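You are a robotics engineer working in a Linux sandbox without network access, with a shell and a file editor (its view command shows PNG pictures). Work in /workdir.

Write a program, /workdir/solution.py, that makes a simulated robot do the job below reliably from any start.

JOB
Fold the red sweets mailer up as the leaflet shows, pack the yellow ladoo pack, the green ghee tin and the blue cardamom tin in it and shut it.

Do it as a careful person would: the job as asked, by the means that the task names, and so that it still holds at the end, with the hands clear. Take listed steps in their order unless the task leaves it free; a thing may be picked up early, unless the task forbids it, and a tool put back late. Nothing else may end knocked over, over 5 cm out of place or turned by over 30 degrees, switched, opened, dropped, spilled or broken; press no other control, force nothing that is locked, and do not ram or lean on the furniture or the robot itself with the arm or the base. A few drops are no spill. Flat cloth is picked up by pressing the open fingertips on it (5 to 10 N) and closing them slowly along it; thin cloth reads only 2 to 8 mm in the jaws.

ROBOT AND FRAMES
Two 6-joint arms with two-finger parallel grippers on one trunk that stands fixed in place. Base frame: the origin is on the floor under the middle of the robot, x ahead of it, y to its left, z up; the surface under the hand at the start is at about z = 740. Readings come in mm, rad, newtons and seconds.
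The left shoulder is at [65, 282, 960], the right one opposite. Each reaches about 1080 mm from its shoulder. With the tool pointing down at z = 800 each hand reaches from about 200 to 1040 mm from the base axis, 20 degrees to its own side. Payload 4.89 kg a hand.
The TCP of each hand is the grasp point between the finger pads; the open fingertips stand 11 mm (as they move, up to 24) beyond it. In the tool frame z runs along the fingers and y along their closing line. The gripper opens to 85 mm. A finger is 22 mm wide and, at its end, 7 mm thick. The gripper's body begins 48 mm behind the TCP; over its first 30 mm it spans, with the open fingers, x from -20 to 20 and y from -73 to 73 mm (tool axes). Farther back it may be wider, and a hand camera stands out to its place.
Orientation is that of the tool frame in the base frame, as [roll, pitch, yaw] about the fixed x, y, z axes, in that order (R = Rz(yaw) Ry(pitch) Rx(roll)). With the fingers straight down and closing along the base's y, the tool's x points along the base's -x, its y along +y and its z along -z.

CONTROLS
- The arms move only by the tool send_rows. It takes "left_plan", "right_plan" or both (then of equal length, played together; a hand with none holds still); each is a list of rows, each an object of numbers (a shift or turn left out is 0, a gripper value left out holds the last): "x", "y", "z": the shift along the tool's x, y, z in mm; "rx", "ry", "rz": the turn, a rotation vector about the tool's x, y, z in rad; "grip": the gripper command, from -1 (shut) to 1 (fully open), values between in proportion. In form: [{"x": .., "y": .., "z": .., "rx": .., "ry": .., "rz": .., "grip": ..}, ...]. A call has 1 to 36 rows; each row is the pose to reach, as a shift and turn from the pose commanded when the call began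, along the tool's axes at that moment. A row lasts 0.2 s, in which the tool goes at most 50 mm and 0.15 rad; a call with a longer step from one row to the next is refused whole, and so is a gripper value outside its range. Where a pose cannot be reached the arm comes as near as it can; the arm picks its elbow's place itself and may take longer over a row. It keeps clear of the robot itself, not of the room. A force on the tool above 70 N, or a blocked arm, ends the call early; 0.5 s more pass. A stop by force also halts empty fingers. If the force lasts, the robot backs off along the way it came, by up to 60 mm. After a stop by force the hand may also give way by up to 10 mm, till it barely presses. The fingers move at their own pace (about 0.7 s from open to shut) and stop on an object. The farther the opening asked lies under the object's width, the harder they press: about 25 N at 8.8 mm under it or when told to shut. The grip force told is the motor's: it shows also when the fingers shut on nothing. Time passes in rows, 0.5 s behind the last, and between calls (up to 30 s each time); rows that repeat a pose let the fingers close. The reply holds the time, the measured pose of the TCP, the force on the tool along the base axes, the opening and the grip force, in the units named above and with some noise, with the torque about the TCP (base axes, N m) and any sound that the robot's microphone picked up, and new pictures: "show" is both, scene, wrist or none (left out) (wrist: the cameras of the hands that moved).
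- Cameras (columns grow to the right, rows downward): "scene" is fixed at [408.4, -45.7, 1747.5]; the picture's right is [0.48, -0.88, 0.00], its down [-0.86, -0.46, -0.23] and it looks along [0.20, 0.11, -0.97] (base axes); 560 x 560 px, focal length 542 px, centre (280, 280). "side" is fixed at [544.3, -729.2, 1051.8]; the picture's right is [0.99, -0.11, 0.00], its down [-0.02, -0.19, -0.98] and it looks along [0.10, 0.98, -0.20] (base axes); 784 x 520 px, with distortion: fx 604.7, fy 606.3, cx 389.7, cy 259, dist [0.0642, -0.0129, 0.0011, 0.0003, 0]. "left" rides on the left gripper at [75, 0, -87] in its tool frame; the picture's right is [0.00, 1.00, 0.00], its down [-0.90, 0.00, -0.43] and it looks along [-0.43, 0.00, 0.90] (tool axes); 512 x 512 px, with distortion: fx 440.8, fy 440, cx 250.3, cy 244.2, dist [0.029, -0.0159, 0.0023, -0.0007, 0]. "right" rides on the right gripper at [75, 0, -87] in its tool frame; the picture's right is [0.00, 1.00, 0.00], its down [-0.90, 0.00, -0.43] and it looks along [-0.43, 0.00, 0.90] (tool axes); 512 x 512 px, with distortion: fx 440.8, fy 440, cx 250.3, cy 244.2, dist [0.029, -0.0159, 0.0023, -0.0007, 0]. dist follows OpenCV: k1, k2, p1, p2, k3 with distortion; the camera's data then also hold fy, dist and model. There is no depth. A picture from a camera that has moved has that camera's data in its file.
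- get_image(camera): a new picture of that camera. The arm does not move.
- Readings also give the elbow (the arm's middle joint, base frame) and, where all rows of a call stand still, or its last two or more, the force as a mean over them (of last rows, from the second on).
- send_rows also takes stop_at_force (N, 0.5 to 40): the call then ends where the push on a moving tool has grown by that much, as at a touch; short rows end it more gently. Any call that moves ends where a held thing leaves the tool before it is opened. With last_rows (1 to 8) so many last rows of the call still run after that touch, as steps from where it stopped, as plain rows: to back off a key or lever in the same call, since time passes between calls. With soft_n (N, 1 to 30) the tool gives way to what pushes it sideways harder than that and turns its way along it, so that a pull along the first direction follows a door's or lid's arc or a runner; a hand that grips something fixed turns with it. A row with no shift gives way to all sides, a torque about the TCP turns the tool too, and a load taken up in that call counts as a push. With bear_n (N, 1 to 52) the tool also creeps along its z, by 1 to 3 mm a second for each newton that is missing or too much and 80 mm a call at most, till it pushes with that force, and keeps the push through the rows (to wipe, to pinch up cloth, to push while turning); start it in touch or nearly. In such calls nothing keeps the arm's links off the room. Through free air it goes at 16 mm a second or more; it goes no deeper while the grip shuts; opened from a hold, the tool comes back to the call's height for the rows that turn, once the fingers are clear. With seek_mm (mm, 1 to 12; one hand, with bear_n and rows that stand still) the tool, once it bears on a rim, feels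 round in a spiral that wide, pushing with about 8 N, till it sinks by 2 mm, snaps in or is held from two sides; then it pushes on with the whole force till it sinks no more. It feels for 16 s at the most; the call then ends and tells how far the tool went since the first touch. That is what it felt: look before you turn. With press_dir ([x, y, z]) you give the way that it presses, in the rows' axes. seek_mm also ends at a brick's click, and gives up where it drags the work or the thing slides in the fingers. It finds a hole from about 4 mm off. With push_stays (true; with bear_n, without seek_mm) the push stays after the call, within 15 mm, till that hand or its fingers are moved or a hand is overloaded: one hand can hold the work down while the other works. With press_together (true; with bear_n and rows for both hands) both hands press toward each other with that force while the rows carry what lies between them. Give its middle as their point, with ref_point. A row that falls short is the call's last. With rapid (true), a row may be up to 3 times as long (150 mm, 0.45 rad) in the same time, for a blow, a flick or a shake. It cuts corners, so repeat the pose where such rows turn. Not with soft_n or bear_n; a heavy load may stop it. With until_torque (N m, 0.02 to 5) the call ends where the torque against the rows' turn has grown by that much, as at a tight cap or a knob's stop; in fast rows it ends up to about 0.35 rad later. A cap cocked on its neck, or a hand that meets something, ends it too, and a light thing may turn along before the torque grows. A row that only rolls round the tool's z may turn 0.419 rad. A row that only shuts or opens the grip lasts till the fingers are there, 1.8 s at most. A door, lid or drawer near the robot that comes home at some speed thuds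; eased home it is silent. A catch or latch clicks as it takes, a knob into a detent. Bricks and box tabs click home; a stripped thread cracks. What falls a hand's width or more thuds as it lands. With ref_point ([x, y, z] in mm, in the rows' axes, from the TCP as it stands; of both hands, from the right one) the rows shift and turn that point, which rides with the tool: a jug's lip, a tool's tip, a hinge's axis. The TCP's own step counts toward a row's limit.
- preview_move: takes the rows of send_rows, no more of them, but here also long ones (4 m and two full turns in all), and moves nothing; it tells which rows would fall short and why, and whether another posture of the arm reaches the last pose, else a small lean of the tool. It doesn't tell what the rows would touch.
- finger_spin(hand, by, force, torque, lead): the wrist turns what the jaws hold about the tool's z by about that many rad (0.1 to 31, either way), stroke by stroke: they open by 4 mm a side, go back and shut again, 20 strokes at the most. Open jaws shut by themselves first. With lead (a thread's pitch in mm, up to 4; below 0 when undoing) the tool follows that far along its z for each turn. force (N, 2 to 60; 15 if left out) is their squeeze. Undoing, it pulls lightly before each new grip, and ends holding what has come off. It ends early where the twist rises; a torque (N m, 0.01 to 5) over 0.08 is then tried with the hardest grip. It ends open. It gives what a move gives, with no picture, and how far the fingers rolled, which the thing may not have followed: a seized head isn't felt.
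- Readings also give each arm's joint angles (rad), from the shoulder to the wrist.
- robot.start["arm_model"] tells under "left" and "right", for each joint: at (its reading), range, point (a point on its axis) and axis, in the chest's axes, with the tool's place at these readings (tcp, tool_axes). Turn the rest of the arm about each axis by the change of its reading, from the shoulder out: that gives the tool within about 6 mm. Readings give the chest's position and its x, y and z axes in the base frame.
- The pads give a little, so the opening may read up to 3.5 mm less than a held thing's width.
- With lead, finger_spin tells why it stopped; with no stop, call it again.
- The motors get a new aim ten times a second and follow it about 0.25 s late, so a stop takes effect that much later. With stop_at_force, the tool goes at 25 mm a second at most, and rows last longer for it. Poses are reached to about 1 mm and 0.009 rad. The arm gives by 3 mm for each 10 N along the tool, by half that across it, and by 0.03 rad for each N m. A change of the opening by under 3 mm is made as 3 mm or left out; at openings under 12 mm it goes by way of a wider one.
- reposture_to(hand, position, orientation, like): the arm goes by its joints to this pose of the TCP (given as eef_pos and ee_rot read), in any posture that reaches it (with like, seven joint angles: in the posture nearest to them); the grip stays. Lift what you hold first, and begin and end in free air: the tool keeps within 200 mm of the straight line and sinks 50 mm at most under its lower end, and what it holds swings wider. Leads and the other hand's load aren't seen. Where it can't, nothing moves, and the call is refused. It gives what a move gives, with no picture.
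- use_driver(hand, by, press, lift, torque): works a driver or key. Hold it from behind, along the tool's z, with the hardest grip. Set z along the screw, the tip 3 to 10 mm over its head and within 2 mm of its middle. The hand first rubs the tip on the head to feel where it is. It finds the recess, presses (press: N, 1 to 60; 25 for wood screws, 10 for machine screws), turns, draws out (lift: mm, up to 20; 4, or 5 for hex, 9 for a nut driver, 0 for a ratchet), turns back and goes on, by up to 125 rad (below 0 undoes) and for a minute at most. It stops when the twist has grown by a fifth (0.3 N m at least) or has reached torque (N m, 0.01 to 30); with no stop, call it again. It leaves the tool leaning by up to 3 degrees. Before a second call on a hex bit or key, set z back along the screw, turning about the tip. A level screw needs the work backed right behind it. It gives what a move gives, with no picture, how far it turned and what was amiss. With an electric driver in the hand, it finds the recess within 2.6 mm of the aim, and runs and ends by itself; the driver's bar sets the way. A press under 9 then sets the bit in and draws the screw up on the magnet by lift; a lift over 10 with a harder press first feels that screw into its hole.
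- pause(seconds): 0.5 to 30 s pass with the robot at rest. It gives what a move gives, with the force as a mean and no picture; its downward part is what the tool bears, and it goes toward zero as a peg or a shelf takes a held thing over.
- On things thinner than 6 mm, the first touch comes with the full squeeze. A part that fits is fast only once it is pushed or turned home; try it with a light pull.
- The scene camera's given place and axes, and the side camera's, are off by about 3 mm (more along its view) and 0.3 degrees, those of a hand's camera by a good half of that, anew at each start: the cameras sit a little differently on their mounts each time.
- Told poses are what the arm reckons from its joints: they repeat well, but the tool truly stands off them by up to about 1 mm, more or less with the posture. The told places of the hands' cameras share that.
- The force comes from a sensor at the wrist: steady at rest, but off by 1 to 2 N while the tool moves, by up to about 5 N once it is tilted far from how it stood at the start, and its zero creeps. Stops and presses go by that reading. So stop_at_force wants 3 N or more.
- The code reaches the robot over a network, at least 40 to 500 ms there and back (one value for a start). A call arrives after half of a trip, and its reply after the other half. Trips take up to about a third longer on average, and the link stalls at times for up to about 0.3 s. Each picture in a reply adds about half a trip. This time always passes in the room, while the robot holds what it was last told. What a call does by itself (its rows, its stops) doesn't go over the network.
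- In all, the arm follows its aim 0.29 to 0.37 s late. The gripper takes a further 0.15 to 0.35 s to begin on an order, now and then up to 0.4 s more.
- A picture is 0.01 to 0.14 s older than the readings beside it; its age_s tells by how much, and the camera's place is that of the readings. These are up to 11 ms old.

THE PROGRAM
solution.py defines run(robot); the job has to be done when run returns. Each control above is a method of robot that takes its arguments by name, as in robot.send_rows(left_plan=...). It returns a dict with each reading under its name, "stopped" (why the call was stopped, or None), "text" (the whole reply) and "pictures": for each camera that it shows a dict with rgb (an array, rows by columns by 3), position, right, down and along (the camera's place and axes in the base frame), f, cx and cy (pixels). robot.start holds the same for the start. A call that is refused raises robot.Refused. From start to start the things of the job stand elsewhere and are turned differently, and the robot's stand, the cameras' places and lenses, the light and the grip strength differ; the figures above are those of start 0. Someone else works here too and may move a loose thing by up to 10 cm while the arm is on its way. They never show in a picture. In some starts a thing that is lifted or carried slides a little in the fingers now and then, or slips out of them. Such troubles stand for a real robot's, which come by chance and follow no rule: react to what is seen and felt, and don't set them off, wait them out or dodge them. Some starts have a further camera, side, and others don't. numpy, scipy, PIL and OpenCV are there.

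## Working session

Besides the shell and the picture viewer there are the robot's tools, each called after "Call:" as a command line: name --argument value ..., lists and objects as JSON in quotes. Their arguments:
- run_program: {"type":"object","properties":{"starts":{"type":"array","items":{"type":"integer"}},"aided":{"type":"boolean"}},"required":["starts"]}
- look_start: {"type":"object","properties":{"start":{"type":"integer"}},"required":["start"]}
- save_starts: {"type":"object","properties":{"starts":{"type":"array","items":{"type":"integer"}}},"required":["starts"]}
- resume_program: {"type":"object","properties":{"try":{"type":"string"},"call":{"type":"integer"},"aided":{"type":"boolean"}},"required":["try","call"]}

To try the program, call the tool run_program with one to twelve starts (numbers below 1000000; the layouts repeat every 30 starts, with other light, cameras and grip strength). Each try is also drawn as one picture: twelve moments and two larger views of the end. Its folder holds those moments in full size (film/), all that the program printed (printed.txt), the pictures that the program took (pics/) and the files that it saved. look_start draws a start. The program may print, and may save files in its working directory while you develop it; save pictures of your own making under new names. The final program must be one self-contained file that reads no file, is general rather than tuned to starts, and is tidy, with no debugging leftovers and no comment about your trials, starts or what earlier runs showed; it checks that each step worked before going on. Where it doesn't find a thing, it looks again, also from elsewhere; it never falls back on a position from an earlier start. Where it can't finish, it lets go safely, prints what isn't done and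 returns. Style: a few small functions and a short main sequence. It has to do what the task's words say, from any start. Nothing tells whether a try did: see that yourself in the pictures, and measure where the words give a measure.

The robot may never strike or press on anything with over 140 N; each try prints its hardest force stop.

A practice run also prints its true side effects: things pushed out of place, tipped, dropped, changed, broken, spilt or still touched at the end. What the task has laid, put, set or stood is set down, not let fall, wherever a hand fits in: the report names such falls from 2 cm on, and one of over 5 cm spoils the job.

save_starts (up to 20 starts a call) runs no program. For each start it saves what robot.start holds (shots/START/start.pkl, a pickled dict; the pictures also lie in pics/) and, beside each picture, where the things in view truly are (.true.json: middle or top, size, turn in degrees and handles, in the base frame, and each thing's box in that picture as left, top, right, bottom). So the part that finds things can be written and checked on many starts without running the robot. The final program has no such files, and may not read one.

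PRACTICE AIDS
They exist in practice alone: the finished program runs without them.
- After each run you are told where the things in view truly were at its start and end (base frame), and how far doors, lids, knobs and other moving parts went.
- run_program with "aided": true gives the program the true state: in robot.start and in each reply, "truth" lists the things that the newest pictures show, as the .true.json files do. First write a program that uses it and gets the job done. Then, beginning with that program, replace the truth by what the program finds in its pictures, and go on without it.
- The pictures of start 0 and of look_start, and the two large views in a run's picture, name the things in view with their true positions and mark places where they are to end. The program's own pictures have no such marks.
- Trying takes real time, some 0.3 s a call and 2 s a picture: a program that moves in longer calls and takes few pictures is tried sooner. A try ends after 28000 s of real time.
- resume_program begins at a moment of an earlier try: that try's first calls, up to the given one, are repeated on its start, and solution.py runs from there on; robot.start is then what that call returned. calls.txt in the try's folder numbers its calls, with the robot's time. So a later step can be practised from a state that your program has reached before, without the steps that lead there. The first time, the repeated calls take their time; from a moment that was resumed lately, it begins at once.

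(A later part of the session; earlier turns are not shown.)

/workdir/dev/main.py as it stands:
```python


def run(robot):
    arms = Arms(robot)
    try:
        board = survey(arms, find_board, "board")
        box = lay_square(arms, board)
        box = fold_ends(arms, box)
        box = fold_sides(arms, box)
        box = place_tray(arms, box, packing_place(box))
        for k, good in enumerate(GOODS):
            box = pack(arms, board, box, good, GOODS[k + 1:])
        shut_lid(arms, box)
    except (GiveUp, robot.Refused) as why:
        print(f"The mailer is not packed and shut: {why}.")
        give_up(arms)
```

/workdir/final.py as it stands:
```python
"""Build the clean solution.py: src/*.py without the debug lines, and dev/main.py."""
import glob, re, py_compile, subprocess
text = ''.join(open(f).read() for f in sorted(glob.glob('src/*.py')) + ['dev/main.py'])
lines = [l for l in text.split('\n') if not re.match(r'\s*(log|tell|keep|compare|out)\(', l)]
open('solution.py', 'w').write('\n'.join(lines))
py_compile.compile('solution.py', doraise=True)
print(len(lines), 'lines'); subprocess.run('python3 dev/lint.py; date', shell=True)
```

```bash
cd /workdir && cp -r src dev/src_v10 && python3 final.py && wc -l solution.py && sed -n 1,400p solution.py
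```

```text
unused top: set()
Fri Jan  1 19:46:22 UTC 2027
1092 lines
1091 solution.py
"""Fold the red sweets mailer, pack the three goods in it and shut it.

Lengths are in mm, angles in degrees, forces in N. The mailer's frame has its
origin on the board under the middle of the floor panel, X toward the lid,
Y to the left and Z up. A side is +1 (left) or -1 (right).
"""
import re
from collections import namedtuple

import cv2
import numpy as np
from scipy.ndimage import map_coordinates
from scipy.optimize import least_squares
from scipy.spatial.transform import Rotation

LEFT, RIGHT = 1, -1
HAND = {LEFT: "left", RIGHT: "right"}
X, Y, Z = np.eye(3)
OPEN = 85.0
CLEAR = 130          # TCP height over the board that clears the tray's walls
TABLE, BOARD = 740.0, 752.0      # heights of their tops
STIFFNESS = 3.2      # N per mm of an arm that pushes on something rigid

Pose = namedtuple("Pose", "p R gap")


class GiveUp(Exception):
    """The job can't be finished."""


def tries(failure, count=3):
    """Count the tries at a step, and give up when they are used up."""
    yield from range(count)
    raise GiveUp(failure)


def sin(deg):
    return np.sin(np.radians(deg))


def cos(deg):
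    return np.cos(np.radians(deg))


def unit(v):
    return np.asarray(v, float) / np.linalg.norm(v)


def turn(axis, deg):
    return Rotation.from_rotvec(unit(axis) * np.radians(deg)).as_matrix()


def wrap(deg, period=360):
    return (deg + period / 2) % period - period / 2


def tool_axes(camera=-X, toward=X, lean=0.0):
    """Fingers down, hand camera on the given side, wrist leaning toward a direction."""
    return turn(np.cross(Z, toward), lean) @ np.column_stack([camera, np.cross(-Z, camera), -Z])


def fingertip(gap, finger=0):
    """In the tool frame: the inner edge of a fingertip (+1, -1), or the middle between both (0)."""
    return np.array([0, finger * gap / 2, np.sqrt(57.15 ** 2 - (gap / 2 - 5.5) ** 2) - 32.4])


def shifted(pose, by):
    return pose._replace(p=pose.p + by)


class Frame:
    """An upright frame, given in the base frame."""

    def __init__(self, origin, yaw):
        self.origin, self.yaw, self.R = np.array(origin, float), yaw, turn(Z, yaw)

    def world(self, points):
        return np.asarray(points, float) @ self.R.T + self.origin

    def local(self, points):
        return (np.asarray(points, float) - self.origin) @ self.R

    def pose(self, point, axes, gap=0.0, part=None):
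        """The hand's pose that puts a part of it (by default its tips) at a point."""
        R = self.R @ axes
        return Pose(self.world(point) - R @ (fingertip(gap) if part is None else part), R, gap)


class Arms:
    """Sends paths of absolute poses and keeps track of what was commanded."""

    def __init__(self, robot):
        self.robot, self.reply = robot, robot.start
        self.aim = {s: self.pose(s) for s in HAND}
        self.mount = {s: np.zeros(6) for s in HAND}      # corrections to the hand cameras: shift, and turn in mrad
        self.clicks = 0
        self.pressing = {}       # the force with which a hand was left holding the mailer down

    def look(self, side):
        reply = self.robot.get_image(camera=HAND[side])
        self.clicks += reply["text"].count("click")
        return View(reply["pictures"][HAND[side]], self.mount[side])

    def pose(self, side):
        read = lambda name: self.reply[f"{HAND[side]}_{name}"]
        return Pose(np.array(read("eef_pos"), float), Rotation.from_euler("xyz", read("ee_rot")).as_matrix(),
                    float(np.clip(read("finger_gap"), 0, OPEN)))

    def force(self, side):
        name = HAND[side]
        return np.array(self.reply.get(f"{name}_mean force", self.reply[f"{name}_contact_force"]), float)

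    def _steps(self, paths, step):
        """Cut the paths into rows of the same number for all hands."""
        rows = {s: [self.aim[s]] for s in paths}
        for goals in zip(*paths.values()):
            legs = {s: (rows[s][-1], b, Rotation.from_matrix(rows[s][-1].R.T @ b.R)) for s, b in zip(paths, goals)}
            n = max(int(max(np.linalg.norm(b.p - a.p) / step, spin.magnitude() / 0.14) - 1e-3) + 1
                    for a, b, spin in legs.values())
            for s, (a, b, spin) in legs.items():
                rows[s] += [Pose(a.p + (b.p - a.p) * k / n, a.R @ Rotation.from_rotvec(spin.as_rotvec() * k / n).as_matrix(), b.gap)
                            for k in range(1, n + 1)]
        return {s: r[1:] for s, r in rows.items()}

    def _plan(self, side, poses):
        p, R, _ = self.aim[side]
        return [dict(zip(("x", "y", "z", "rx", "ry", "rz", "grip"), map(float, (
            *R.T @ (q.p - p), *Rotation.from_matrix(R.T @ q.R).as_rotvec(), 2 * q.gap / OPEN - 1)))) for q in poses]

    def move(self, paths, step=10, wait=0, **options):
        """Follow {side: [poses]} at step mm a row, then stand for wait rows. False if a touch ended it."""
        rows = {s: r + r[-1:] * wait for s, r in self._steps(paths, step).items()}
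        self.pressing = {s: force for s, force in self.pressing.items() if s not in paths}
        holders = dict(self.pressing)
        while any(rows.values()):
            part = {s: r[:36] for s, r in rows.items()}
            self.reply = self.robot.send_rows(**{f"{HAND[s]}_plan": self._plan(s, r) for s, r in part.items()}, **options)
            stop, text = self.reply["stopped"], self.reply["text"]
            self.clicks += text.count("click")
            for s, r in part.items():
                self.aim[s] = self.pose(s)._replace(gap=r[-1].gap) if stop or "bear_n" in options or "out of reach" in text else r[-1]
            if "out of reach" in text:
                raise GiveUp("a hand can't reach its place")
            if jolted := next((s for s in holders if stop and f"({HAND[s]} hand)" in stop), None):
                self.take_up(jolted)      # a flap that snaps back makes the holding hand give way
                self.bear(jolted, -Z, holders.pop(jolted), wait=4, push_stays=True)
            elif stop and "left the tool" not in stop:
                if "stop_at_force" in options:
                    return False
                raise GiveUp(f"a hand was stopped on its way ({stop})")
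            done = int(re.search(r"stopped in row (\d+)", text).group(1)) if stop else 36
            rows = {s: r[done:] for s, r in rows.items()}
            if stop and any(rows.values()):
                rows = self._steps(rows, step)
        return True

    def take_up(self, *sides):
        """Go on from the poses that hands have reached."""
        for s in sides:
            self.aim[s] = self.pose(s)._replace(gap=self.aim[s].gap)

    def travel(self, paths, step=45, wait=1):
        """Move through free air."""
        self.move(paths, step, wait)
        self.take_up(*paths)

    def hop(self, goals, height=CLEAR, wait=1):
        """Bring hands to {side: pose}: straight up to a height over the board, across, and straight down."""
        above = lambda pose: shifted(pose, Z * max(0, BOARD + height - pose.p[2]))
        heading = lambda pose: np.degrees(np.arctan2(-pose.R[1, 0], -pose.R[0, 0]))
        paths = {s: [above(self.aim[s]), above(goal), goal] for s, goal in goals.items()}
        if any(abs(heading(a) - heading(b)) > 150 for a, b, _ in paths.values()):    # roll away from the wrist's limit
            paths = {s: [a, Pose((a.p + b.p) / 2, tool_axes(), b.gap), b, c] for s, (a, b, c) in paths.items()}
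        self.travel(paths, wait=wait)

    def touch(self, side, way, force=3.0, step=1.5):
        """Move by a vector until the hand meets something. True if it did."""
        return not self.move({side: [shifted(self.aim[side], way)]}, step, stop_at_force=force)

    def lean_on(self, side, direction, force, idle, first, tries=7):
        """Step along a direction until the hand, at rest, pushes with about a force. Returns the push."""
        step = first
        for _ in range(tries):
            self.move({side: [shifted(self.aim[side], step * direction)]}, wait=2)
            push = (idle - self.force(side)) @ direction
            if abs(push - force) < 1:
                break
            step = min(1.5, (force - push) / STIFFNESS)
        return push

    def bear(self, side, direction, force, path=None, step=10, wait=0, **options):
        """Push with a force along a direction, standing still or following a path."""
        along = self.aim[side].R.T @ direction
        self.move({side: path or [self.aim[side]]}, step, wait, bear_n=force, press_dir=along.tolist(), **options)
        if "push_stays" in options:
            self.pressing[side] = force


# ---------------------------------------------------------------- seeing

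BOARD_HALF = np.array([220, 340])
RED, YELLOW = -0.28, 0.42        # limits on View.green
GRID = np.stack(np.broadcast_arrays(*np.ix_(np.arange(100, 1150, 3.0), np.arange(-600, 750, 3.0)), BOARD), -1)
# The left half of the flat blank's outline, from the front wall round to the tuck flap.
BLANK = np.array([(-122, 0), (-122, 90), (-119.5, 92), (-117.5, 119.5), (-103.5, 144.5), (-60, 144.5), (-60, 156), (-55.7, 158),
                  (-52.7, 223.6), (52.7, 223.6), (55.7, 158), (60, 156), (60, 144.5), (103.5, 144.5), (117.5, 119.5), (119.5, 90),
                  (124, 87), (129.5, 100), (147, 119), (172, 135.3), (210, 135.3), (229, 82), (237, 82), (237, 76.7), (274, 76.7),
                  (286, 70.5), (292.5, 57), (292.5, 0)])


def outline(corners, height, sides=(1, -1)):
    """Points along one half of an outline and its mirror image: rows of X, Y, height and outward normal."""
    rows = [(*(a + (b - a) * t), height, *unit((a[1] - b[1], b[0] - a[0])))
            for a, b in zip(corners, corners[1:]) for n in [np.linalg.norm(b - a)] for t in np.arange(2, n - 1, 3) / n]
    return np.vstack([np.array(rows) * (1, s, 1, 1, s) for s in sides])


FLAT = outline(BLANK, 3)
SIDE_FLAP = {s: outline(BLANK[7:11], 3, [s]) for s in HAND}
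# The foot and the two upright edges of a side wall that stands.
SIDE_FACE = {s: np.vstack([outline(np.array([(-58, 94), (58, 94)]), 0, [s]),
                           [(60 * x, s * 94.7, z, x, 0) for x in (1, -1) for z in range(5, 60, 3)]]) for s in HAND}


class View:
    """A picture of a hand's camera, as two colour contrasts that don't depend on brightness."""

    def __init__(self, picture, mount):
        self.picture, self.mount = picture, mount
        r, g, b = np.log(cv2.GaussianBlur(picture["rgb"].astype("f4"), (0, 0), 0.8) + 3).transpose(2, 0, 1)
        self.green, self.warm, self.tint = 2 * g - r - b, r - b, r - g
        self.clear = np.ones(g.shape, bool)
        self.clear[295:, :135] = self.clear[295:, 375:] = False     # the open fingers
        self.red = red = (self.green < RED).astype("u1")
        self.to_edge = np.where(red, 0.5 - cv2.distanceTransform(red, cv2.DIST_L2, 0),
                                cv2.distanceTransform(1 - red, cv2.DIST_L2, 0) - 0.5)

    def pixels(self, points):
        cam = self.picture
        ray = (points - cam["position"]) @ np.array([cam["right"], cam["down"], cam["along"]]).T
        ray = ray + self.mount[:3] + np.cross(self.mount[3:] / 1000, ray)
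        x, y = ray[..., 0] / ray[..., 2], ray[..., 1] / ray[..., 2]
        k1, k2, p1, p2, k3 = cam["dist"]
        r2 = np.minimum(x * x + y * y, 1)
        gain = 1 + r2 * (k1 + r2 * (k2 + r2 * k3))
        x, y = x * gain + 2 * p1 * x * y + p2 * (r2 + 2 * x * x), y * gain + p1 * (r2 + 2 * y * y) + 2 * p2 * x * y
        return np.stack([cam["f"] * x + cam["cx"], cam["fy"] * y + cam["cy"]], -1)

    def on_level(self, pixels, z):
        """Roughly where the rays of some pixels meet a level."""
        cam = self.picture
        rays = (pixels - (cam["cx"], cam["cy"])) / cam["f"] @ [cam["right"], cam["down"]] + cam["along"]
        return cam["position"][:2] + rays[:, :2] / rays[:, 2:] * (z - cam["position"][2])

    def at(self, image, points, outside=0.0):
        """The values of an image of this view where it shows some points."""
        u, v = np.moveaxis(self.pixels(points), -1, 0)
        return map_coordinates(np.where(self.clear, image, outside).astype(float), [v, u], order=1, cval=outside)


def best_match(chart, corners, yaws):
    """The frame at which a polygon best parts a chart over GRID into positive inside and negative outside."""
    best = -np.inf, None
    for yaw in yaws:
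        turned = corners @ turn(Z, yaw)[:2, :2].T / 3
        low = np.floor(turned.min(0)) - 6
        shape = np.zeros((turned.max(0) - low + 7).astype(int), "u1")
        cv2.fillPoly(shape, [np.round(turned - low).astype(int)[:, ::-1]], 1)
        band = np.ones((11, 11), "u1")
        model = 2.0 * shape - cv2.dilate(shape, band) - cv2.erode(shape, band)
        score = cv2.matchTemplate(chart.astype("f4"), (model / abs(model).sum()).astype("f4"), cv2.TM_CCORR)
        spot = np.unravel_index(score.argmax(), score.shape)
        best = max(best, (score.max(), Frame(GRID[tuple((spot - low).astype(int))], yaw)), key=lambda b: b[0])
    return best


def find_blank(views):
    chart = np.sign(sum(v.at(np.sign(RED - v.green), GRID) for v in views))
    score, box = best_match(chart, np.vstack([BLANK, BLANK[::-1] * (1, -1)]), range(-180, 180, 3))
    return fit_mailer(views, box, FLAT) if score > 0.5 else None


def find_board(views):
    """The board is the paler one of the two woods."""
    chart = 0
    for v in views:
        wood = v.at((v.green > -0.1) & (v.green < 0.33) & (v.warm > 0.15), GRID) > 0.99
        tint = v.at(v.tint, GRID) * wood
        around = cv2.blur(tint, (21, 21)) / (cv2.blur(1.0 * wood, (21, 21)) + 1e-6)
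        chart = chart + np.clip((around - tint) * wood * 25, -1, 1)
    score, board = best_match(chart, BOARD_HALF * [(1, 1), (1, -1), (-1, -1), (-1, 1)], range(-12, 13))
    return board if score > 0.1 else None


def fit_mailer(views, guess, edges, calibrate=False):
    """Fit the mailer's frame to the borders of red in some views; None if too little of it fits.

    With calibrate, the views are of one camera, and its mount is corrected too."""
    def misses(values, scale):
        box = Frame((*values[:2], BOARD), values[2])
        if calibrate:
            views[0].mount[:] = values[3:]
        off = np.concatenate([v.at(v.to_edge, box.world(p)) for v, p in zip(views, points)])
        return np.concatenate([np.tanh(off / scale) * scale, values[3:]])

    points, normals = [], []
    for v in views:
        facing = ((guess.local(v.picture["position"])[:2] - edges[:, :2]) * edges[:, 3:]).sum(1) > 0
        rim = np.column_stack([edges[:, :2], np.where(facing, 0, edges[:, 2])])
        shown = v.at(v.clear, guess.world(rim)) > 0.5
        points.append(rim[shown])
        normals += list(edges[shown, 3:])
    values = np.array([*guess.origin[:2], guess.yaw] + [0.0] * 6 * calibrate)
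    for scale in (15, 5, 1.5):
        values = least_squares(misses, values, args=(scale,)).x
    fits = abs(misses(values, 15)[:len(normals)]) < 1.5
    found = fits.mean() > 0.55 and (np.array(normals)[fits] ** 2).sum(0).min() > 15
    return Frame((*values[:2], BOARD), values[2]) if found else None


def search_mailer(view, guess, edges):
    """The frame, up to 12 cm from a guess, at which red lies best inside some edges and not outside them."""
    shifts = np.array([(x, y, 0) for x in range(-120, 121, 6) for y in range(-120, 121, 6)])
    normals = 5 * edges[:, 3:] @ [X, Y]

    def best_shift(frame):
        inside, outside = (view.at(view.red, frame.world(edges[:, :3] + n) + shifts[:, None]) for n in (-normals, normals))
        score = (inside - outside).mean(1)
        return score.max(), Frame(frame.origin + shifts[score.argmax()], frame.yaw)

    score, box = max((best_shift(Frame(guess.origin, guess.yaw + yaw)) for yaw in range(-30, 31, 5)), key=lambda b: b[0])
    return box if score > 0.6 else guess


# A thing to pack: its size, whether it is a tin, its place in the tray and the side of the hand camera there.
Good = namedtuple("Good", "name size round place camera")
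GOODS = (Good("yellow ladoo pack", np.array([88, 46, 36]), False, (9, -3, 3), -X),
         Good("green ghee tin", np.array([46, 46, 36]), True, (2, 48.5, 3), -Y),
         Good("blue cardamom tin", np.array([40, 40, 30]), True, (4, -51.5, 3), -Y))
Solid = namedtuple("Solid", "middle axes size")
AROUND = np.array([(cos(a), sin(a)) for a in range(0, 360, 10)])


def patches(view, board, good):
    """The outlines of all patches that have a good's colour."""
    colours = [view.green > YELLOW]
    if "blue" in good.name:      # its label and its bare lid are both cooler than the board, by more or less with the light
        on_board = board.world([(x, y, 0) for x in range(-210, 220, 10) for y in range(-330, 340, 10)])
        green, warm = view.at(view.green, on_board, 9), view.at(view.warm, on_board)
        wood = np.median(np.append(warm[(green > -0.1) & (green < 0.33)], 0.4))
        colours = [(view.warm < wood - by) & (view.green < 0.33) for by in (0.12, 0.2)]
    near = int(4 * view.picture["f"] / (view.picture["position"][2] - BOARD)) * 2 + 1
    for colour in colours:
        mask = cv2.morphologyEx((colour & view.clear).astype("u1"), cv2.MORPH_OPEN, np.ones((3, 3), "u1"))
        mask = cv2.morphologyEx(mask, cv2.MORPH_CLOSE, np.ones((near, near), "u1"))
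        yield from cv2.findContours(mask, cv2.RETR_EXTERNAL, cv2.CHAIN_APPROX_SIMPLE)[0]


def silhouette(view, board, good, spot=None):
    """The patch of a good's colour and size, near a spot or else near the board: its hull in pixels, its middle and its turn."""
    whole = cv2.erode(view.clear.astype("u1"), np.ones((5, 5), "u1"), borderValue=0)
    found = []
    for patch in patches(view, board, good):
        hull = cv2.convexHull(patch)[:, 0]
        middle, (a, b), yaw = cv2.minAreaRect(view.on_level(hull, BOARD + 22).astype("f4"))
        if spot is None:
            there = whole[hull[:, 1], hull[:, 0]].all() and (abs(board.local((*middle, BOARD))[:2]) < BOARD_HALF + 160).all()
        else:
            there = np.linalg.norm(middle - spot) < 35
        if there and 0.8 < max(a, b) / good.size[0] < 1.55 and 0.75 < min(a, b) / good.size[2] < 2.1:
            ragged = 1 - cv2.contourArea(patch) / cv2.contourArea(hull)
            miss = np.hypot(max(a, b) - 1.15 * good.size[0], min(a, b) - 1.05 * good.size[1]) + 60 * ragged
            found.append((miss, (hull, np.array([*middle, BOARD + good.size[2] / 2]), yaw + 90 * (b > a))))
    return min(found, key=lambda f: f[0])[1] if found else None


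def fit_good(views, board, good, spot):
    """Fit a good's shape to its silhouettes in two views; None if they don't show one and the same thing."""
    seen = [silhouette(v, board, good, spot) for v in views]
    if not all(seen):
        return None
    rim = AROUND if good.round else [(1, 1), (1, -1), (-1, 1), (-1, -1)]
    shape = np.array([(x, y, z) for x, y in rim for z in (1, -1)]) * good.size / 2
    extent = lambda pixels: (pixels @ AROUND.T).max(0)
    _, middle, yaw = seen[-1]

    def fit(roll, free, swing=0):
        def solid(values):
            shift, spin = np.split(values * free, 2)
            return middle + shift, Rotation.from_rotvec(spin / 50).as_matrix() @ turn(Z, yaw + swing) @ turn(X, roll)

        def misses(values):
            place, axes = solid(values)
            points = place + shape @ axes.T
            off = np.concatenate([extent(v.pixels(points)) - extent(s[0]) - 1.3 for v, s in zip(views, seen)])
            return np.append(np.where(off > 0, off / 2, off), values / 30)      # shade and glare only shrink a silhouette

        best = least_squares(misses, np.zeros(6), loss="soft_l1")
        return np.abs(best.fun).mean(), solid(best.x)
```

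Call:
run_program --starts '[121,132,143,154,165,176,187,198,209,230]'

```text
start 121: the program ran to its end; ended at 778 s after 371 calls; force stops 0; side effects: none; picture: runs/086_start121/film.png
truly, at the start (base frame, mm): red sweets mailer middle [537.0, 248.0, 753.0], turned -150.0 degrees; yellow ladoo pack middle [626.0, -101.0, 770.0], turned 171.0 degrees; red sweets mailer inside top [539.0, 245.0, 755.0], turned -150.0 degrees; green ghee tin middle [472.0, -160.0, 770.0], turned 9.0 degrees; blue cardamom tin middle [402.0, 13.0, 767.0], turned 16.0 degrees; red sweets mailer front wall middle [492.0, 326.0, 753.0], turned to 0.0 degrees (shut 90.0, open 0.0); red sweets mailer right front ear middle [392.0, 267.0, 753.0], turned to -0.0 degrees (shut 90.0, open 0.0); red sweets mailer right outer wall middle [429.0, 186.0, 753.0], turned to 0.0 degrees (shut 90.0, open 0.0); red sweets mailer back wall middle [583.0, 170.0, 753.0], turned to -0.0 degrees (shut 90.0, open 0.0); red sweets mailer right wall top middle [399.0, 168.0, 753.0], turned to -0.0 degrees (shut 90.0, open 0.0); pale packing board middle [545.0, 159.0, 746.0], turned -90.0 degrees; red sweets mailer left front ear middle [593.0, 384.0, 753.0], turned to -0.0 degrees (shut 90.0, open 0.0); red sweets mailer right back ear middle [481.0, 113.0, 753.0], turned to 0.0 degrees (shut 90.0, open 0.0); red sweets mailer left outer wall middle [646.0, 311.0, 753.0], turned to 0.0 degrees (shut 90.0, open 0.0); red sweets mailer right inner wall middle [369.0, 151.0, 753.0], turned to -0.0 degrees (shut 90.0, open 0.0); red sweets mailer left wall top middle [676.0, 328.0, 753.0], turned to -0.0 degrees (shut 90.0, open 0.0)
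truly, at the end (base frame, mm): red sweets mailer middle [601.0, 141.0, 753.0], turned -89.0 degrees; yellow ladoo pack middle [604.0, 137.0, 773.0], turned -180.0 degrees; red sweets mailer inside top [605.0, 141.0, 755.0], turned -89.0 degrees; green ghee tin middle [592.0, 190.0, 773.0], turned 9.0 degrees; blue cardamom tin middle [595.0, 88.0, 770.0], turned 16.0 degrees; red sweets mailer right wall top middle [602.0, 51.0, 816.0], turned to 92.6 degrees (shut 90.0, open 0.0); red sweets mailer left wall top middle [600.0, 232.0, 816.0], turned to 92.0 degrees (shut 90.0, open 0.0); red sweets mailer right outer wall middle [603.0, 48.0, 785.0], turned to 89.6 degrees (shut 90.0, open 0.0); red sweets mailer left outer wall middle [599.0, 235.0, 785.0], turned to 89.6 degrees (shut 90.0, open 0.0); red sweets mailer right lid wing middle [603.0, 59.0, 791.0], turned to 89.0 degrees (shut 90.0, open 0.0); red sweets mailer right inner wall middle [602.0, 55.0, 785.0], turned to 86.7 degrees (shut 90.0, open 0.0); red sweets mailer right front ear middle [569.0, 51.0, 784.0], turned to 89.5 degrees (shut 90.0, open 0.0); red sweets mailer right back ear middle [635.0, 52.0, 783.0], turned to 89.5 degrees (shut 90.0, open 0.0); red sweets mailer left lid wing middle [600.0, 224.0, 791.0], turned to 89.0 degrees (shut 90.0, open 0.0); red sweets mailer left inner wall middle [600.0, 228.0, 785.0], turned to 87.4 degrees (shut 90.0, open 0.0); red sweets mailer left front ear middle [566.0, 231.0, 784.0], turned to 89.5 degrees (shut 90.0, open 0.0)
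truly, parts that move: red sweets mailer front wall turns from 90 (shut) to 0 (open) degrees: 0 at the start, 0 to 139.2 on the way, 89.3 at the end; red sweets mailer right front ear turns from 90 (shut) to 0 (open) degrees: -0 at the start, -8.6 to 172 on the way, 89.5 at the end; red sweets mailer right outer wall turns from 90 (shut) to 0 (open) degrees: 0 at the start, 0 to 90.4 on the way, 89.6 at the end; red sweets mailer back wall turns from 90 (shut) to 0 (open) degrees: -0 at the start, -0 to 92.3 on the way, 91.1 at the end; red sweets mailer right wall top turns from 90 (shut) to 0 (open) degrees: -0 at the start, -0 to 98.6 on the way, 92.6 at the end; red sweets mailer left front ear turns from 90 (shut) to 0 (open) degrees: -0 at the start, -8.6 to 172 on the way, 89.5 at the end; red sweets mailer right back ear turns from 90 (shut) to 0 (open) degrees: 0 at the start, 0 to 171.6 on the way, 89.5 at the end; red sweets mailer left outer wall turns from 90 (shut) to 0 (open) degrees: 0 at the start, 0 to 90.4 on the way, 89.6 at the end

start 132: the program ran to its end; ended at 797 s after 374 calls; force stops 0; side effects: none; picture: runs/086_start132/film.png
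truly, at the start (base frame, mm): red sweets mailer middle [441.0, 225.0, 753.0], turned -90.0 degrees; yellow ladoo pack middle [513.0, -209.0, 767.0], turned 41.0 degrees; red sweets mailer inside top [445.0, 225.0, 755.0], turned -90.0 degrees; green ghee tin middle [542.0, -9.0, 770.0], turned 4.0 degrees; blue cardamom tin middle [381.0, -73.0, 767.0], turned -95.0 degrees; red sweets mailer left lid wing middle [621.0, 330.0, 753.0], turned to 0.0 degrees (shut 90.0, open 0.0); red sweets mailer left back ear middle [530.0, 341.0, 753.0], turned to 0.0 degrees (shut 90.0, open 0.0); red sweets mailer lid middle [620.0, 225.0, 753.0], turned to 0.0 degrees (shut 90.0, open 0.0); red sweets mailer tuck flap middle [706.0, 225.0, 753.0], turned to 0.0 degrees (shut 90.0, open 0.0); red sweets mailer back wall middle [532.0, 225.0, 753.0], turned to -0.0 degrees (shut 90.0, open 0.0); teal t-shirt middle [878.0, 490.0, 775.0], its own corners (two of the hem, then the upper outer ends) [[797.0, 495.0, 742.0], [873.0, 513.0, 741.0], [894.0, 392.0, 741.0], [817.0, 563.0, 743.0]], the middle of its top edge [970.0, 437.0, 742.0], 17% lying open; mailer leaflet middle [857.0, 102.0, 873.0], turned -90.0 degrees; red sweets mailer left wall top middle [441.0, 385.0, 753.0], turned to -0.0 degrees (shut 90.0, open 0.0); red sweets mailer left outer wall middle [441.0, 350.0, 753.0], turned to 0.0 degrees (shut 90.0, open 0.0); red sweets mailer left inner wall middle [441.0, 419.0, 753.0], turned to -0.0 degrees (shut 90.0, open 0.0); red sweets mailer right lid wing middle [621.0, 120.0, 753.0], turned to 0.0 degrees (shut 90.0, open 0.0)
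truly, at the end (base frame, mm): red sweets mailer middle [604.0, 141.0, 753.0], turned -89.0 degrees; yellow ladoo pack middle [607.0, 139.0, 773.0], turned 1.0 degrees; red sweets mailer inside top [608.0, 141.0, 755.0], turned -89.0 degrees; green ghee tin middle [595.0, 191.0, 773.0], turned 5.0 degrees; blue cardamom tin middle [597.0, 90.0, 770.0], turned -94.0 degrees; red sweets mailer right wall top middle [606.0, 51.0, 816.0], turned to 90.8 degrees (shut 90.0, open 0.0); red sweets mailer left wall top middle [602.0, 231.0, 817.0], turned to 86.3 degrees (shut 90.0, open 0.0); red sweets mailer right outer wall middle [606.0, 48.0, 785.0], turned to 89.6 degrees (shut 90.0, open 0.0); red sweets mailer right lid wing middle [607.0, 59.0, 791.0], turned to 89.0 degrees (shut 90.0, open 0.0); red sweets mailer right inner wall middle [606.0, 55.0, 785.0], turned to 88.6 degrees (shut 90.0, open 0.0); red sweets mailer right front ear middle [573.0, 50.0, 784.0], turned to 89.5 degrees (shut 90.0, open 0.0); red sweets mailer left outer wall middle [601.0, 235.0, 785.0], turned to 89.6 degrees (shut 90.0, open 0.0); red sweets mailer right back ear middle [638.0, 52.0, 783.0], turned to 89.5 degrees (shut 90.0, open 0.0); red sweets mailer left lid wing middle [602.0, 224.0, 791.0], turned to 89.0 degrees (shut 90.0, open 0.0); red sweets mailer left inner wall middle [602.0, 228.0, 786.0], turned to 93.0 degrees (shut 90.0, open 0.0); red sweets mailer left front ear middle [568.0, 230.0, 784.0], turned to 89.5 degrees (shut 90.0, open 0.0)
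truly, parts that move: red sweets mailer left lid wing turns from 90 (shut) to 0 (open) degrees: 0 at the start, -0.5 to 96.3 on the way, 89 at the end; red sweets mailer left back ear turns from 90 (shut) to 0 (open) degrees: 0 at the start, 0 to 170.2 on the way, 89.5 at the end; red sweets mailer lid turns from 90 (shut) to 0 (open) degrees: 0 at the start, -47.2 to 91.1 on the way, 91.1 at the end; red sweets mailer tuck flap turns from 90 (shut) to 0 (open) degrees: 0 at the start, -0.1 to 118.2 on the way, 88.5 at the end; red sweets mailer back wall turns from 90 (shut) to 0 (open) degrees: -0 at the start, -0 to 91.8 on the way, 91.2 at the end; red sweets mailer left wall top turns from 90 (shut) to 0 (open) degrees: -0 at the start, -0 to 88.5 on the way, 86.3 at the end; red sweets mailer left outer wall turns from 90 (shut) to 0 (open) degrees: 0 at the start, 0 to 90.5 on the way, 89.6 at the end; red sweets mailer left inner wall turns from 90 (shut) to 0 (open) degrees: -0 at the start, -0 to 131.8 on the way, 93 at the end

start 143: the program ran to its end; ended at 654 s after 325 calls; force stops 0; side effects: none; picture: runs/086_start143/film.png
truly, at the start (base frame, mm): red sweets mailer middle [601.0, 151.0, 753.0], turned -90.0 degrees; yellow ladoo pack middle [666.0, -247.0, 770.0], turned -115.0 degrees; red sweets mailer inside top [605.0, 151.0, 755.0], turned -90.0 degrees; green ghee tin middle [812.0, -226.0, 770.0], turned -20.0 degrees; blue cardamom tin middle [791.0, -152.0, 767.0], turned -4.0 degrees; red sweets mailer left back ear middle [690.0, 268.0, 753.0], turned to 0.0 degrees (shut 90.0, open 0.0); red sweets mailer left wall top middle [600.0, 311.0, 753.0], turned to -0.0 degrees (shut 90.0, open 0.0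); red sweets mailer left inner wall middle [600.0, 346.0, 753.0], turned to -0.0 degrees (shut 90.0, open 0.0); red sweets mailer left outer wall middle [600.0, 276.0, 753.0], turned to 0.0 degrees (shut 90.0, open 0.0); red sweets mailer left lid wing middle [780.0, 257.0, 753.0], turned to 0.0 degrees (shut 90.0, open 0.0); red sweets mailer back wall middle [691.0, 152.0, 753.0], turned to -0.0 degrees (shut 90.0, open 0.0); red sweets mailer left front ear middle [511.0, 267.0, 753.0], turned to -0.0 degrees (shut 90.0, open 0.0); red sweets mailer lid middle [780.0, 152.0, 753.0], turned to 0.0 degrees (shut 90.0, open 0.0); red sweets mailer tuck flap middle [865.0, 152.0, 753.0], turned to 0.0 degrees (shut 90.0, open 0.0); red sweets mailer front wall middle [510.0, 151.0, 753.0], turned to 0.0 degrees (shut 90.0, open 0.0); pale packing board middle [684.0, 77.0, 746.0], turned -90.0 degrees
truly, at the end (base frame, mm): red sweets mailer middle [602.0, 142.0, 753.0], turned -88.0 degrees; yellow ladoo pack middle [606.0, 138.0, 773.0], turned -178.0 degrees; red sweets mailer inside top [606.0, 143.0, 755.0], turned -88.0 degrees; green ghee tin middle [593.0, 190.0, 773.0], turned -18.0 degrees; blue cardamom tin middle [597.0, 89.0, 770.0], turned -2.0 degrees; red sweets mailer right wall top middle [605.0, 52.0, 816.0], turned to 92.6 degrees (shut 90.0, open 0.0); red sweets mailer left wall top middle [599.0, 233.0, 817.0], turned to 87.3 degrees (shut 90.0, open 0.0); red sweets mailer right outer wall middle [605.0, 49.0, 785.0], turned to 89.6 degrees (shut 90.0, open 0.0); red sweets mailer left outer wall middle [599.0, 236.0, 785.0], turned to 89.6 degrees (shut 90.0, open 0.0); red sweets mailer right lid wing middle [605.0, 60.0, 791.0], turned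 to 89.0 degrees (shut 90.0, open 0.0); red sweets mailer right front ear middle [571.0, 51.0, 784.0], turned to 89.5 degrees (shut 90.0, open 0.0); red sweets mailer right inner wall middle [604.0, 56.0, 785.0], turned to 86.8 degrees (shut 90.0, open 0.0); red sweets mailer left lid wing middle [600.0, 225.0, 791.0], turned to 89.0 degrees (shut 90.0, open 0.0); red sweets mailer right back ear middle [637.0, 53.0, 783.0], turned to 89.5 degrees (shut 90.0, open 0.0); red sweets mailer left inner wall middle [599.0, 229.0, 786.0], turned to 92.0 degrees (shut 90.0, open 0.0); red sweets mailer left front ear middle [566.0, 231.0, 784.0], turned to 89.5 degrees (shut 90.0, open 0.0)
truly, parts that move: red sweets mailer left back ear turns from 90 (shut) to 0 (open) degrees: 0 at the start, 0 to 169.8 on the way, 89.5 at the end; red sweets mailer left wall top turns from 90 (shut) to 0 (open) degrees: -0 at the start, -0 to 89.7 on the way, 87.3 at the end; red sweets mailer left inner wall turns from 90 (shut) to 0 (open) degrees: -0 at the start, -0 to 126.6 on the way, 92 at the end; red sweets mailer left outer wall turns from 90 (shut) to 0 (open) degrees: 0 at the start, 0 to 90.5 on the way, 89.6 at the end; red sweets mailer left lid wing turns from 90 (shut) to 0 (open) degrees: 0 at the start, 0 to 96 on the way, 89 at the end; red sweets mailer back wall turns from 90 (shut) to 0 (open) degrees: -0 at the start, -0 to 92.3 on the way, 91.2 at the end; red sweets mailer left front ear turns from 90 (shut) to 0 (open) degrees: -0 at the start, -4.5 to 172 on the way, 89.5 at the end; red sweets mailer lid turns from 90 (shut) to 0 (open) degrees: 0 at the start, -48 to 91.1 on the way, 91.1 at the end

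start 154: the program ran to its end; ended at 688 s after 353 calls; force stops 0; side effects: none; picture: runs/086_start154/film.png
truly, at the start (base frame, mm): red sweets mailer middle [449.0, 128.0, 753.0], turned -91.0 degrees; yellow ladoo pack middle [557.0, -266.0, 770.0], turned 72.0 degrees; red sweets mailer inside top [453.0, 127.0, 755.0], turned -91.0 degrees; green ghee tin middle [398.0, -222.0, 770.0], turned 42.0 degrees; blue cardamom tin middle [441.0, -142.0, 767.0], turned 105.0 degrees; red sweets mailer lid middle [629.0, 125.0, 753.0], turned to 0.0 degrees (shut 90.0, open 0.0); red sweets mailer right inner wall middle [446.0, -67.0, 753.0], turned to -0.0 degrees (shut 90.0, open 0.0); red sweets mailer back wall middle [540.0, 126.0, 753.0], turned to -0.0 degrees (shut 90.0, open 0.0); red sweets mailer left lid wing middle [631.0, 230.0, 753.0], turned to 0.0 degrees (shut 90.0, open 0.0); red sweets mailer left back ear middle [540.0, 242.0, 753.0], turned to 0.0 degrees (shut 90.0, open 0.0); red sweets mailer tuck flap middle [714.0, 123.0, 753.0], turned to 0.0 degrees (shut 90.0, open 0.0); red sweets mailer right wall top middle [447.0, -32.0, 753.0], turned to -0.0 degrees (shut 90.0, open 0.0); red sweets mailer right lid wing middle [628.0, 19.0, 753.0], turned to 0.0 degrees (shut 90.0, open 0.0); pale packing board middle [531.0, 51.0, 746.0], turned -91.0 degrees; red sweets mailer right back ear middle [536.0, 10.0, 753.0], turned to 0.0 degrees (shut 90.0, open 0.0); red sweets mailer right outer wall middle [447.0, 3.0, 753.0], turned to 0.0 degrees (shut 90.0, open 0.0)
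truly, at the end (base frame, mm): red sweets mailer middle [610.0, 124.0, 753.0], turned -89.0 degrees; yellow ladoo pack middle [612.0, 121.0, 773.0], turned 1.0 degrees; red sweets mailer inside top [614.0, 124.0, 755.0], turned -89.0 degrees; green ghee tin middle [599.0, 173.0, 773.0], turned 43.0 degrees; blue cardamom tin middle [603.0, 72.0, 770.0], turned 104.0 degrees; red sweets mailer right wall top middle [611.0, 34.0, 816.0], turned to 90.9 degrees (shut 90.0, open 0.0); red sweets mailer left wall top middle [608.0, 214.0, 816.0], turned to 91.4 degrees (shut 90.0, open 0.0); red sweets mailer right outer wall middle [611.0, 31.0, 785.0], turned to 89.6 degrees (shut 90.0, open 0.0); red sweets mailer right lid wing middle [612.0, 42.0, 791.0], turned to 89.0 degrees (shut 90.0, open 0.0); red sweets mailer right inner wall middle [611.0, 38.0, 785.0], turned to 88.5 degrees (shut 90.0, open 0.0); red sweets mailer right front ear middle [578.0, 33.0, 784.0], turned to 89.5 degrees (shut 90.0, open 0.0); red sweets mailer left outer wall middle [608.0, 218.0, 785.0], turned to 89.6 degrees (shut 90.0, open 0.0); red sweets mailer right back ear middle [643.0, 35.0, 783.0], turned to 89.5 degrees (shut 90.0, open 0.0); red sweets mailer left lid wing middle [609.0, 207.0, 791.0], turned to 89.0 degrees (shut 90.0, open 0.0); red sweets mailer left inner wall middle [608.0, 210.0, 785.0], turned to 88.0 degrees (shut 90.0, open 0.0); red sweets mailer left front ear middle [575.0, 214.0, 784.0], turned to 89.5 degrees (shut 90.0, open 0.0)
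truly, parts that move: red sweets mailer lid turns from 90 (shut) to 0 (open) degrees: 0 at the start, -49 to 91.2 on the way, 91.2 at the end; red sweets mailer right inner wall turns from 90 (shut) to 0 (open) degrees: -0 at the start, -0 to 129 on the way, 88.5 at the end; red sweets mailer back wall turns from 90 (shut) to 0 (open) degrees: -0 at the start, -0 to 92.3 on the way, 91.1 at the end; red sweets mailer left lid wing turns from 90 (shut) to 0 (open) degrees: 0 at the start, 0 to 96.7 on the way, 89 at the end; red sweets mailer left back ear turns from 90 (shut) to 0 (open) degrees: 0 at the start, 0 to 170.7 on the way, 89.5 at the end; red sweets mailer tuck flap turns from 90 (shut) to 0 (open) degrees: 0 at the start, -0.2 to 115.9 on the way, 88.4 at the end; red sweets mailer right wall top turns from 90 (shut) to 0 (open) degrees: -0 at the start, -0 to 92.9 on the way, 90.9 at the end; red sweets mailer right lid wing turns from 90 (shut) to 0 (open) degrees: 0 at the start, -0.2 to 96.6 on the way, 89 at the end

start 165: the program ran to its end; ended at 693 s after 337 calls; force stops 0; side effects: none; picture: runs/086_start165/film.png
truly, at the start (base frame, mm): red sweets mailer middle [532.0, 87.0, 753.0], turned 177.0 degrees; yellow ladoo pack middle [560.0, -316.0, 770.0], turned 100.0 degrees; red sweets mailer inside top [532.0, 83.0, 755.0], turned 177.0 degrees; green ghee tin middle [401.0, -297.0, 770.0], turned -107.0 degrees; blue cardamom tin middle [400.0, -220.0, 767.0], turned 162.0 degrees; red sweets mailer front wall middle [537.0, 177.0, 753.0], turned to 0.0 degrees (shut 90.0, open 0.0); red sweets mailer back wall middle [527.0, -4.0, 753.0], turned to -0.0 degrees (shut 90.0, open 0.0); red sweets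 mailer left outer wall middle [657.0, 80.0, 753.0], turned to -0.0 degrees (shut 90.0, open 0.0); pale packing board middle [524.0, 0.0, 746.0], turned -90.0 degrees; red sweets mailer left front ear middle [653.0, 169.0, 753.0], turned to -0.0 degrees (shut 90.0, open 0.0); red sweets mailer left back ear middle [643.0, -9.0, 753.0], turned to 0.0 degrees (shut 90.0, open 0.0); red sweets mailer left wall top middle [692.0, 78.0, 753.0], turned to -0.0 degrees (shut 90.0, open 0.0); red sweets mailer right outer wall middle [407.0, 94.0, 753.0], turned to 0.0 degrees (shut 90.0, open 0.0); red sweets mailer right front ear middle [421.0, 183.0, 753.0], turned to -0.0 degrees (shut 90.0, open 0.0); red sweets mailer right back ear middle [411.0, 5.0, 753.0], turned to 0.0 degrees (shut 90.0, open 0.0); red sweets mailer left inner wall middle [726.0, 76.0, 753.0], turned to -0.0 degrees (shut 90.0, open 0.0)
truly, at the end (base frame, mm): red sweets mailer middle [602.0, 68.0, 753.0], turned -88.0 degrees; yellow ladoo pack middle [607.0, 65.0, 773.0], turned -178.0 degrees; red sweets mailer inside top [606.0, 68.0, 755.0], turned -88.0 degrees; green ghee tin middle [592.0, 117.0, 773.0], turned -106.0 degrees; blue cardamom tin middle [596.0, 16.0, 770.0], turned 164.0 degrees; red sweets mailer right wall top middle [605.0, -22.0, 816.0], turned to 92.7 degrees (shut 90.0, open 0.0); red sweets mailer left wall top middle [599.0, 158.0, 817.0], turned to 85.6 degrees (shut 90.0, open 0.0); red sweets mailer right outer wall middle [605.0, -26.0, 785.0], turned to 89.6 degrees (shut 90.0, open 0.0); red sweets mailer left outer wall middle [599.0, 161.0, 785.0], turned to 89.6 degrees (shut 90.0, open 0.0); red sweets mailer right lid wing middle [605.0, -15.0,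 791.0], turned to 89.0 degrees (shut 90.0, open 0.0); red sweets mailer right inner wall middle [604.0, -19.0, 785.0], turned to 86.6 degrees (shut 90.0, open 0.0); red sweets mailer right front ear middle [571.0, -23.0, 784.0], turned to 89.5 degrees (shut 90.0, open 0.0); red sweets mailer right back ear middle [637.0, -21.0, 783.0], turned to 89.5 degrees (shut 90.0, open 0.0); red sweets mailer left lid wing middle [600.0, 150.0, 791.0], turned to 89.0 degrees (shut 90.0, open 0.0); red sweets mailer left inner wall middle [599.0, 154.0, 786.0], turned to 93.7 degrees (shut 90.0, open 0.0); red sweets mailer left front ear middle [566.0, 157.0, 784.0], turned to 89.5 degrees (shut 90.0, open 0.0)
truly, parts that move: red sweets mailer front wall turns from 90 (shut) to 0 (open) degrees: 0 at the start, 0 to 136.9 on the way, 89.3 at the end; red sweets mailer back wall turns from 90 (shut) to 0 (open) degrees: -0 at the start, -0 to 92.3 on the way, 91.1 at the end; red sweets mailer left outer wall turns from 90 (shut) to 0 (open) degrees: -0 at the start, -0 to 90.5 on the way, 89.6 at the end; red sweets mailer left front ear turns from 90 (shut) to 0 (open) degrees: -0 at the start, -4.3 to 172 on the way, 89.5 at the end; red sweets mailer left back ear turns from 90 (shut) to 0 (open) degrees: 0 at the start, 0 to 171.4 on the way, 89.5 at the end; red sweets mailer left wall top turns from 90 (shut) to 0 (open) degrees: -0 at the start, -0 to 87.7 on the way, 85.6 at the end; red sweets mailer right outer wall turns from 90 (shut) to 0 (open) degrees: 0 at the start, 0 to 90.4 on the way, 89.6 at the end; red sweets mailer right front ear turns from 90 (shut) to 0 (open) degrees: -0 at the start, -4.3 to 172 on the way, 89.5 at the end

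start 176: the program ran to its end; ended at 769 s after 378 calls; force stops 0; side effects: none; picture: runs/086_start176/film.png
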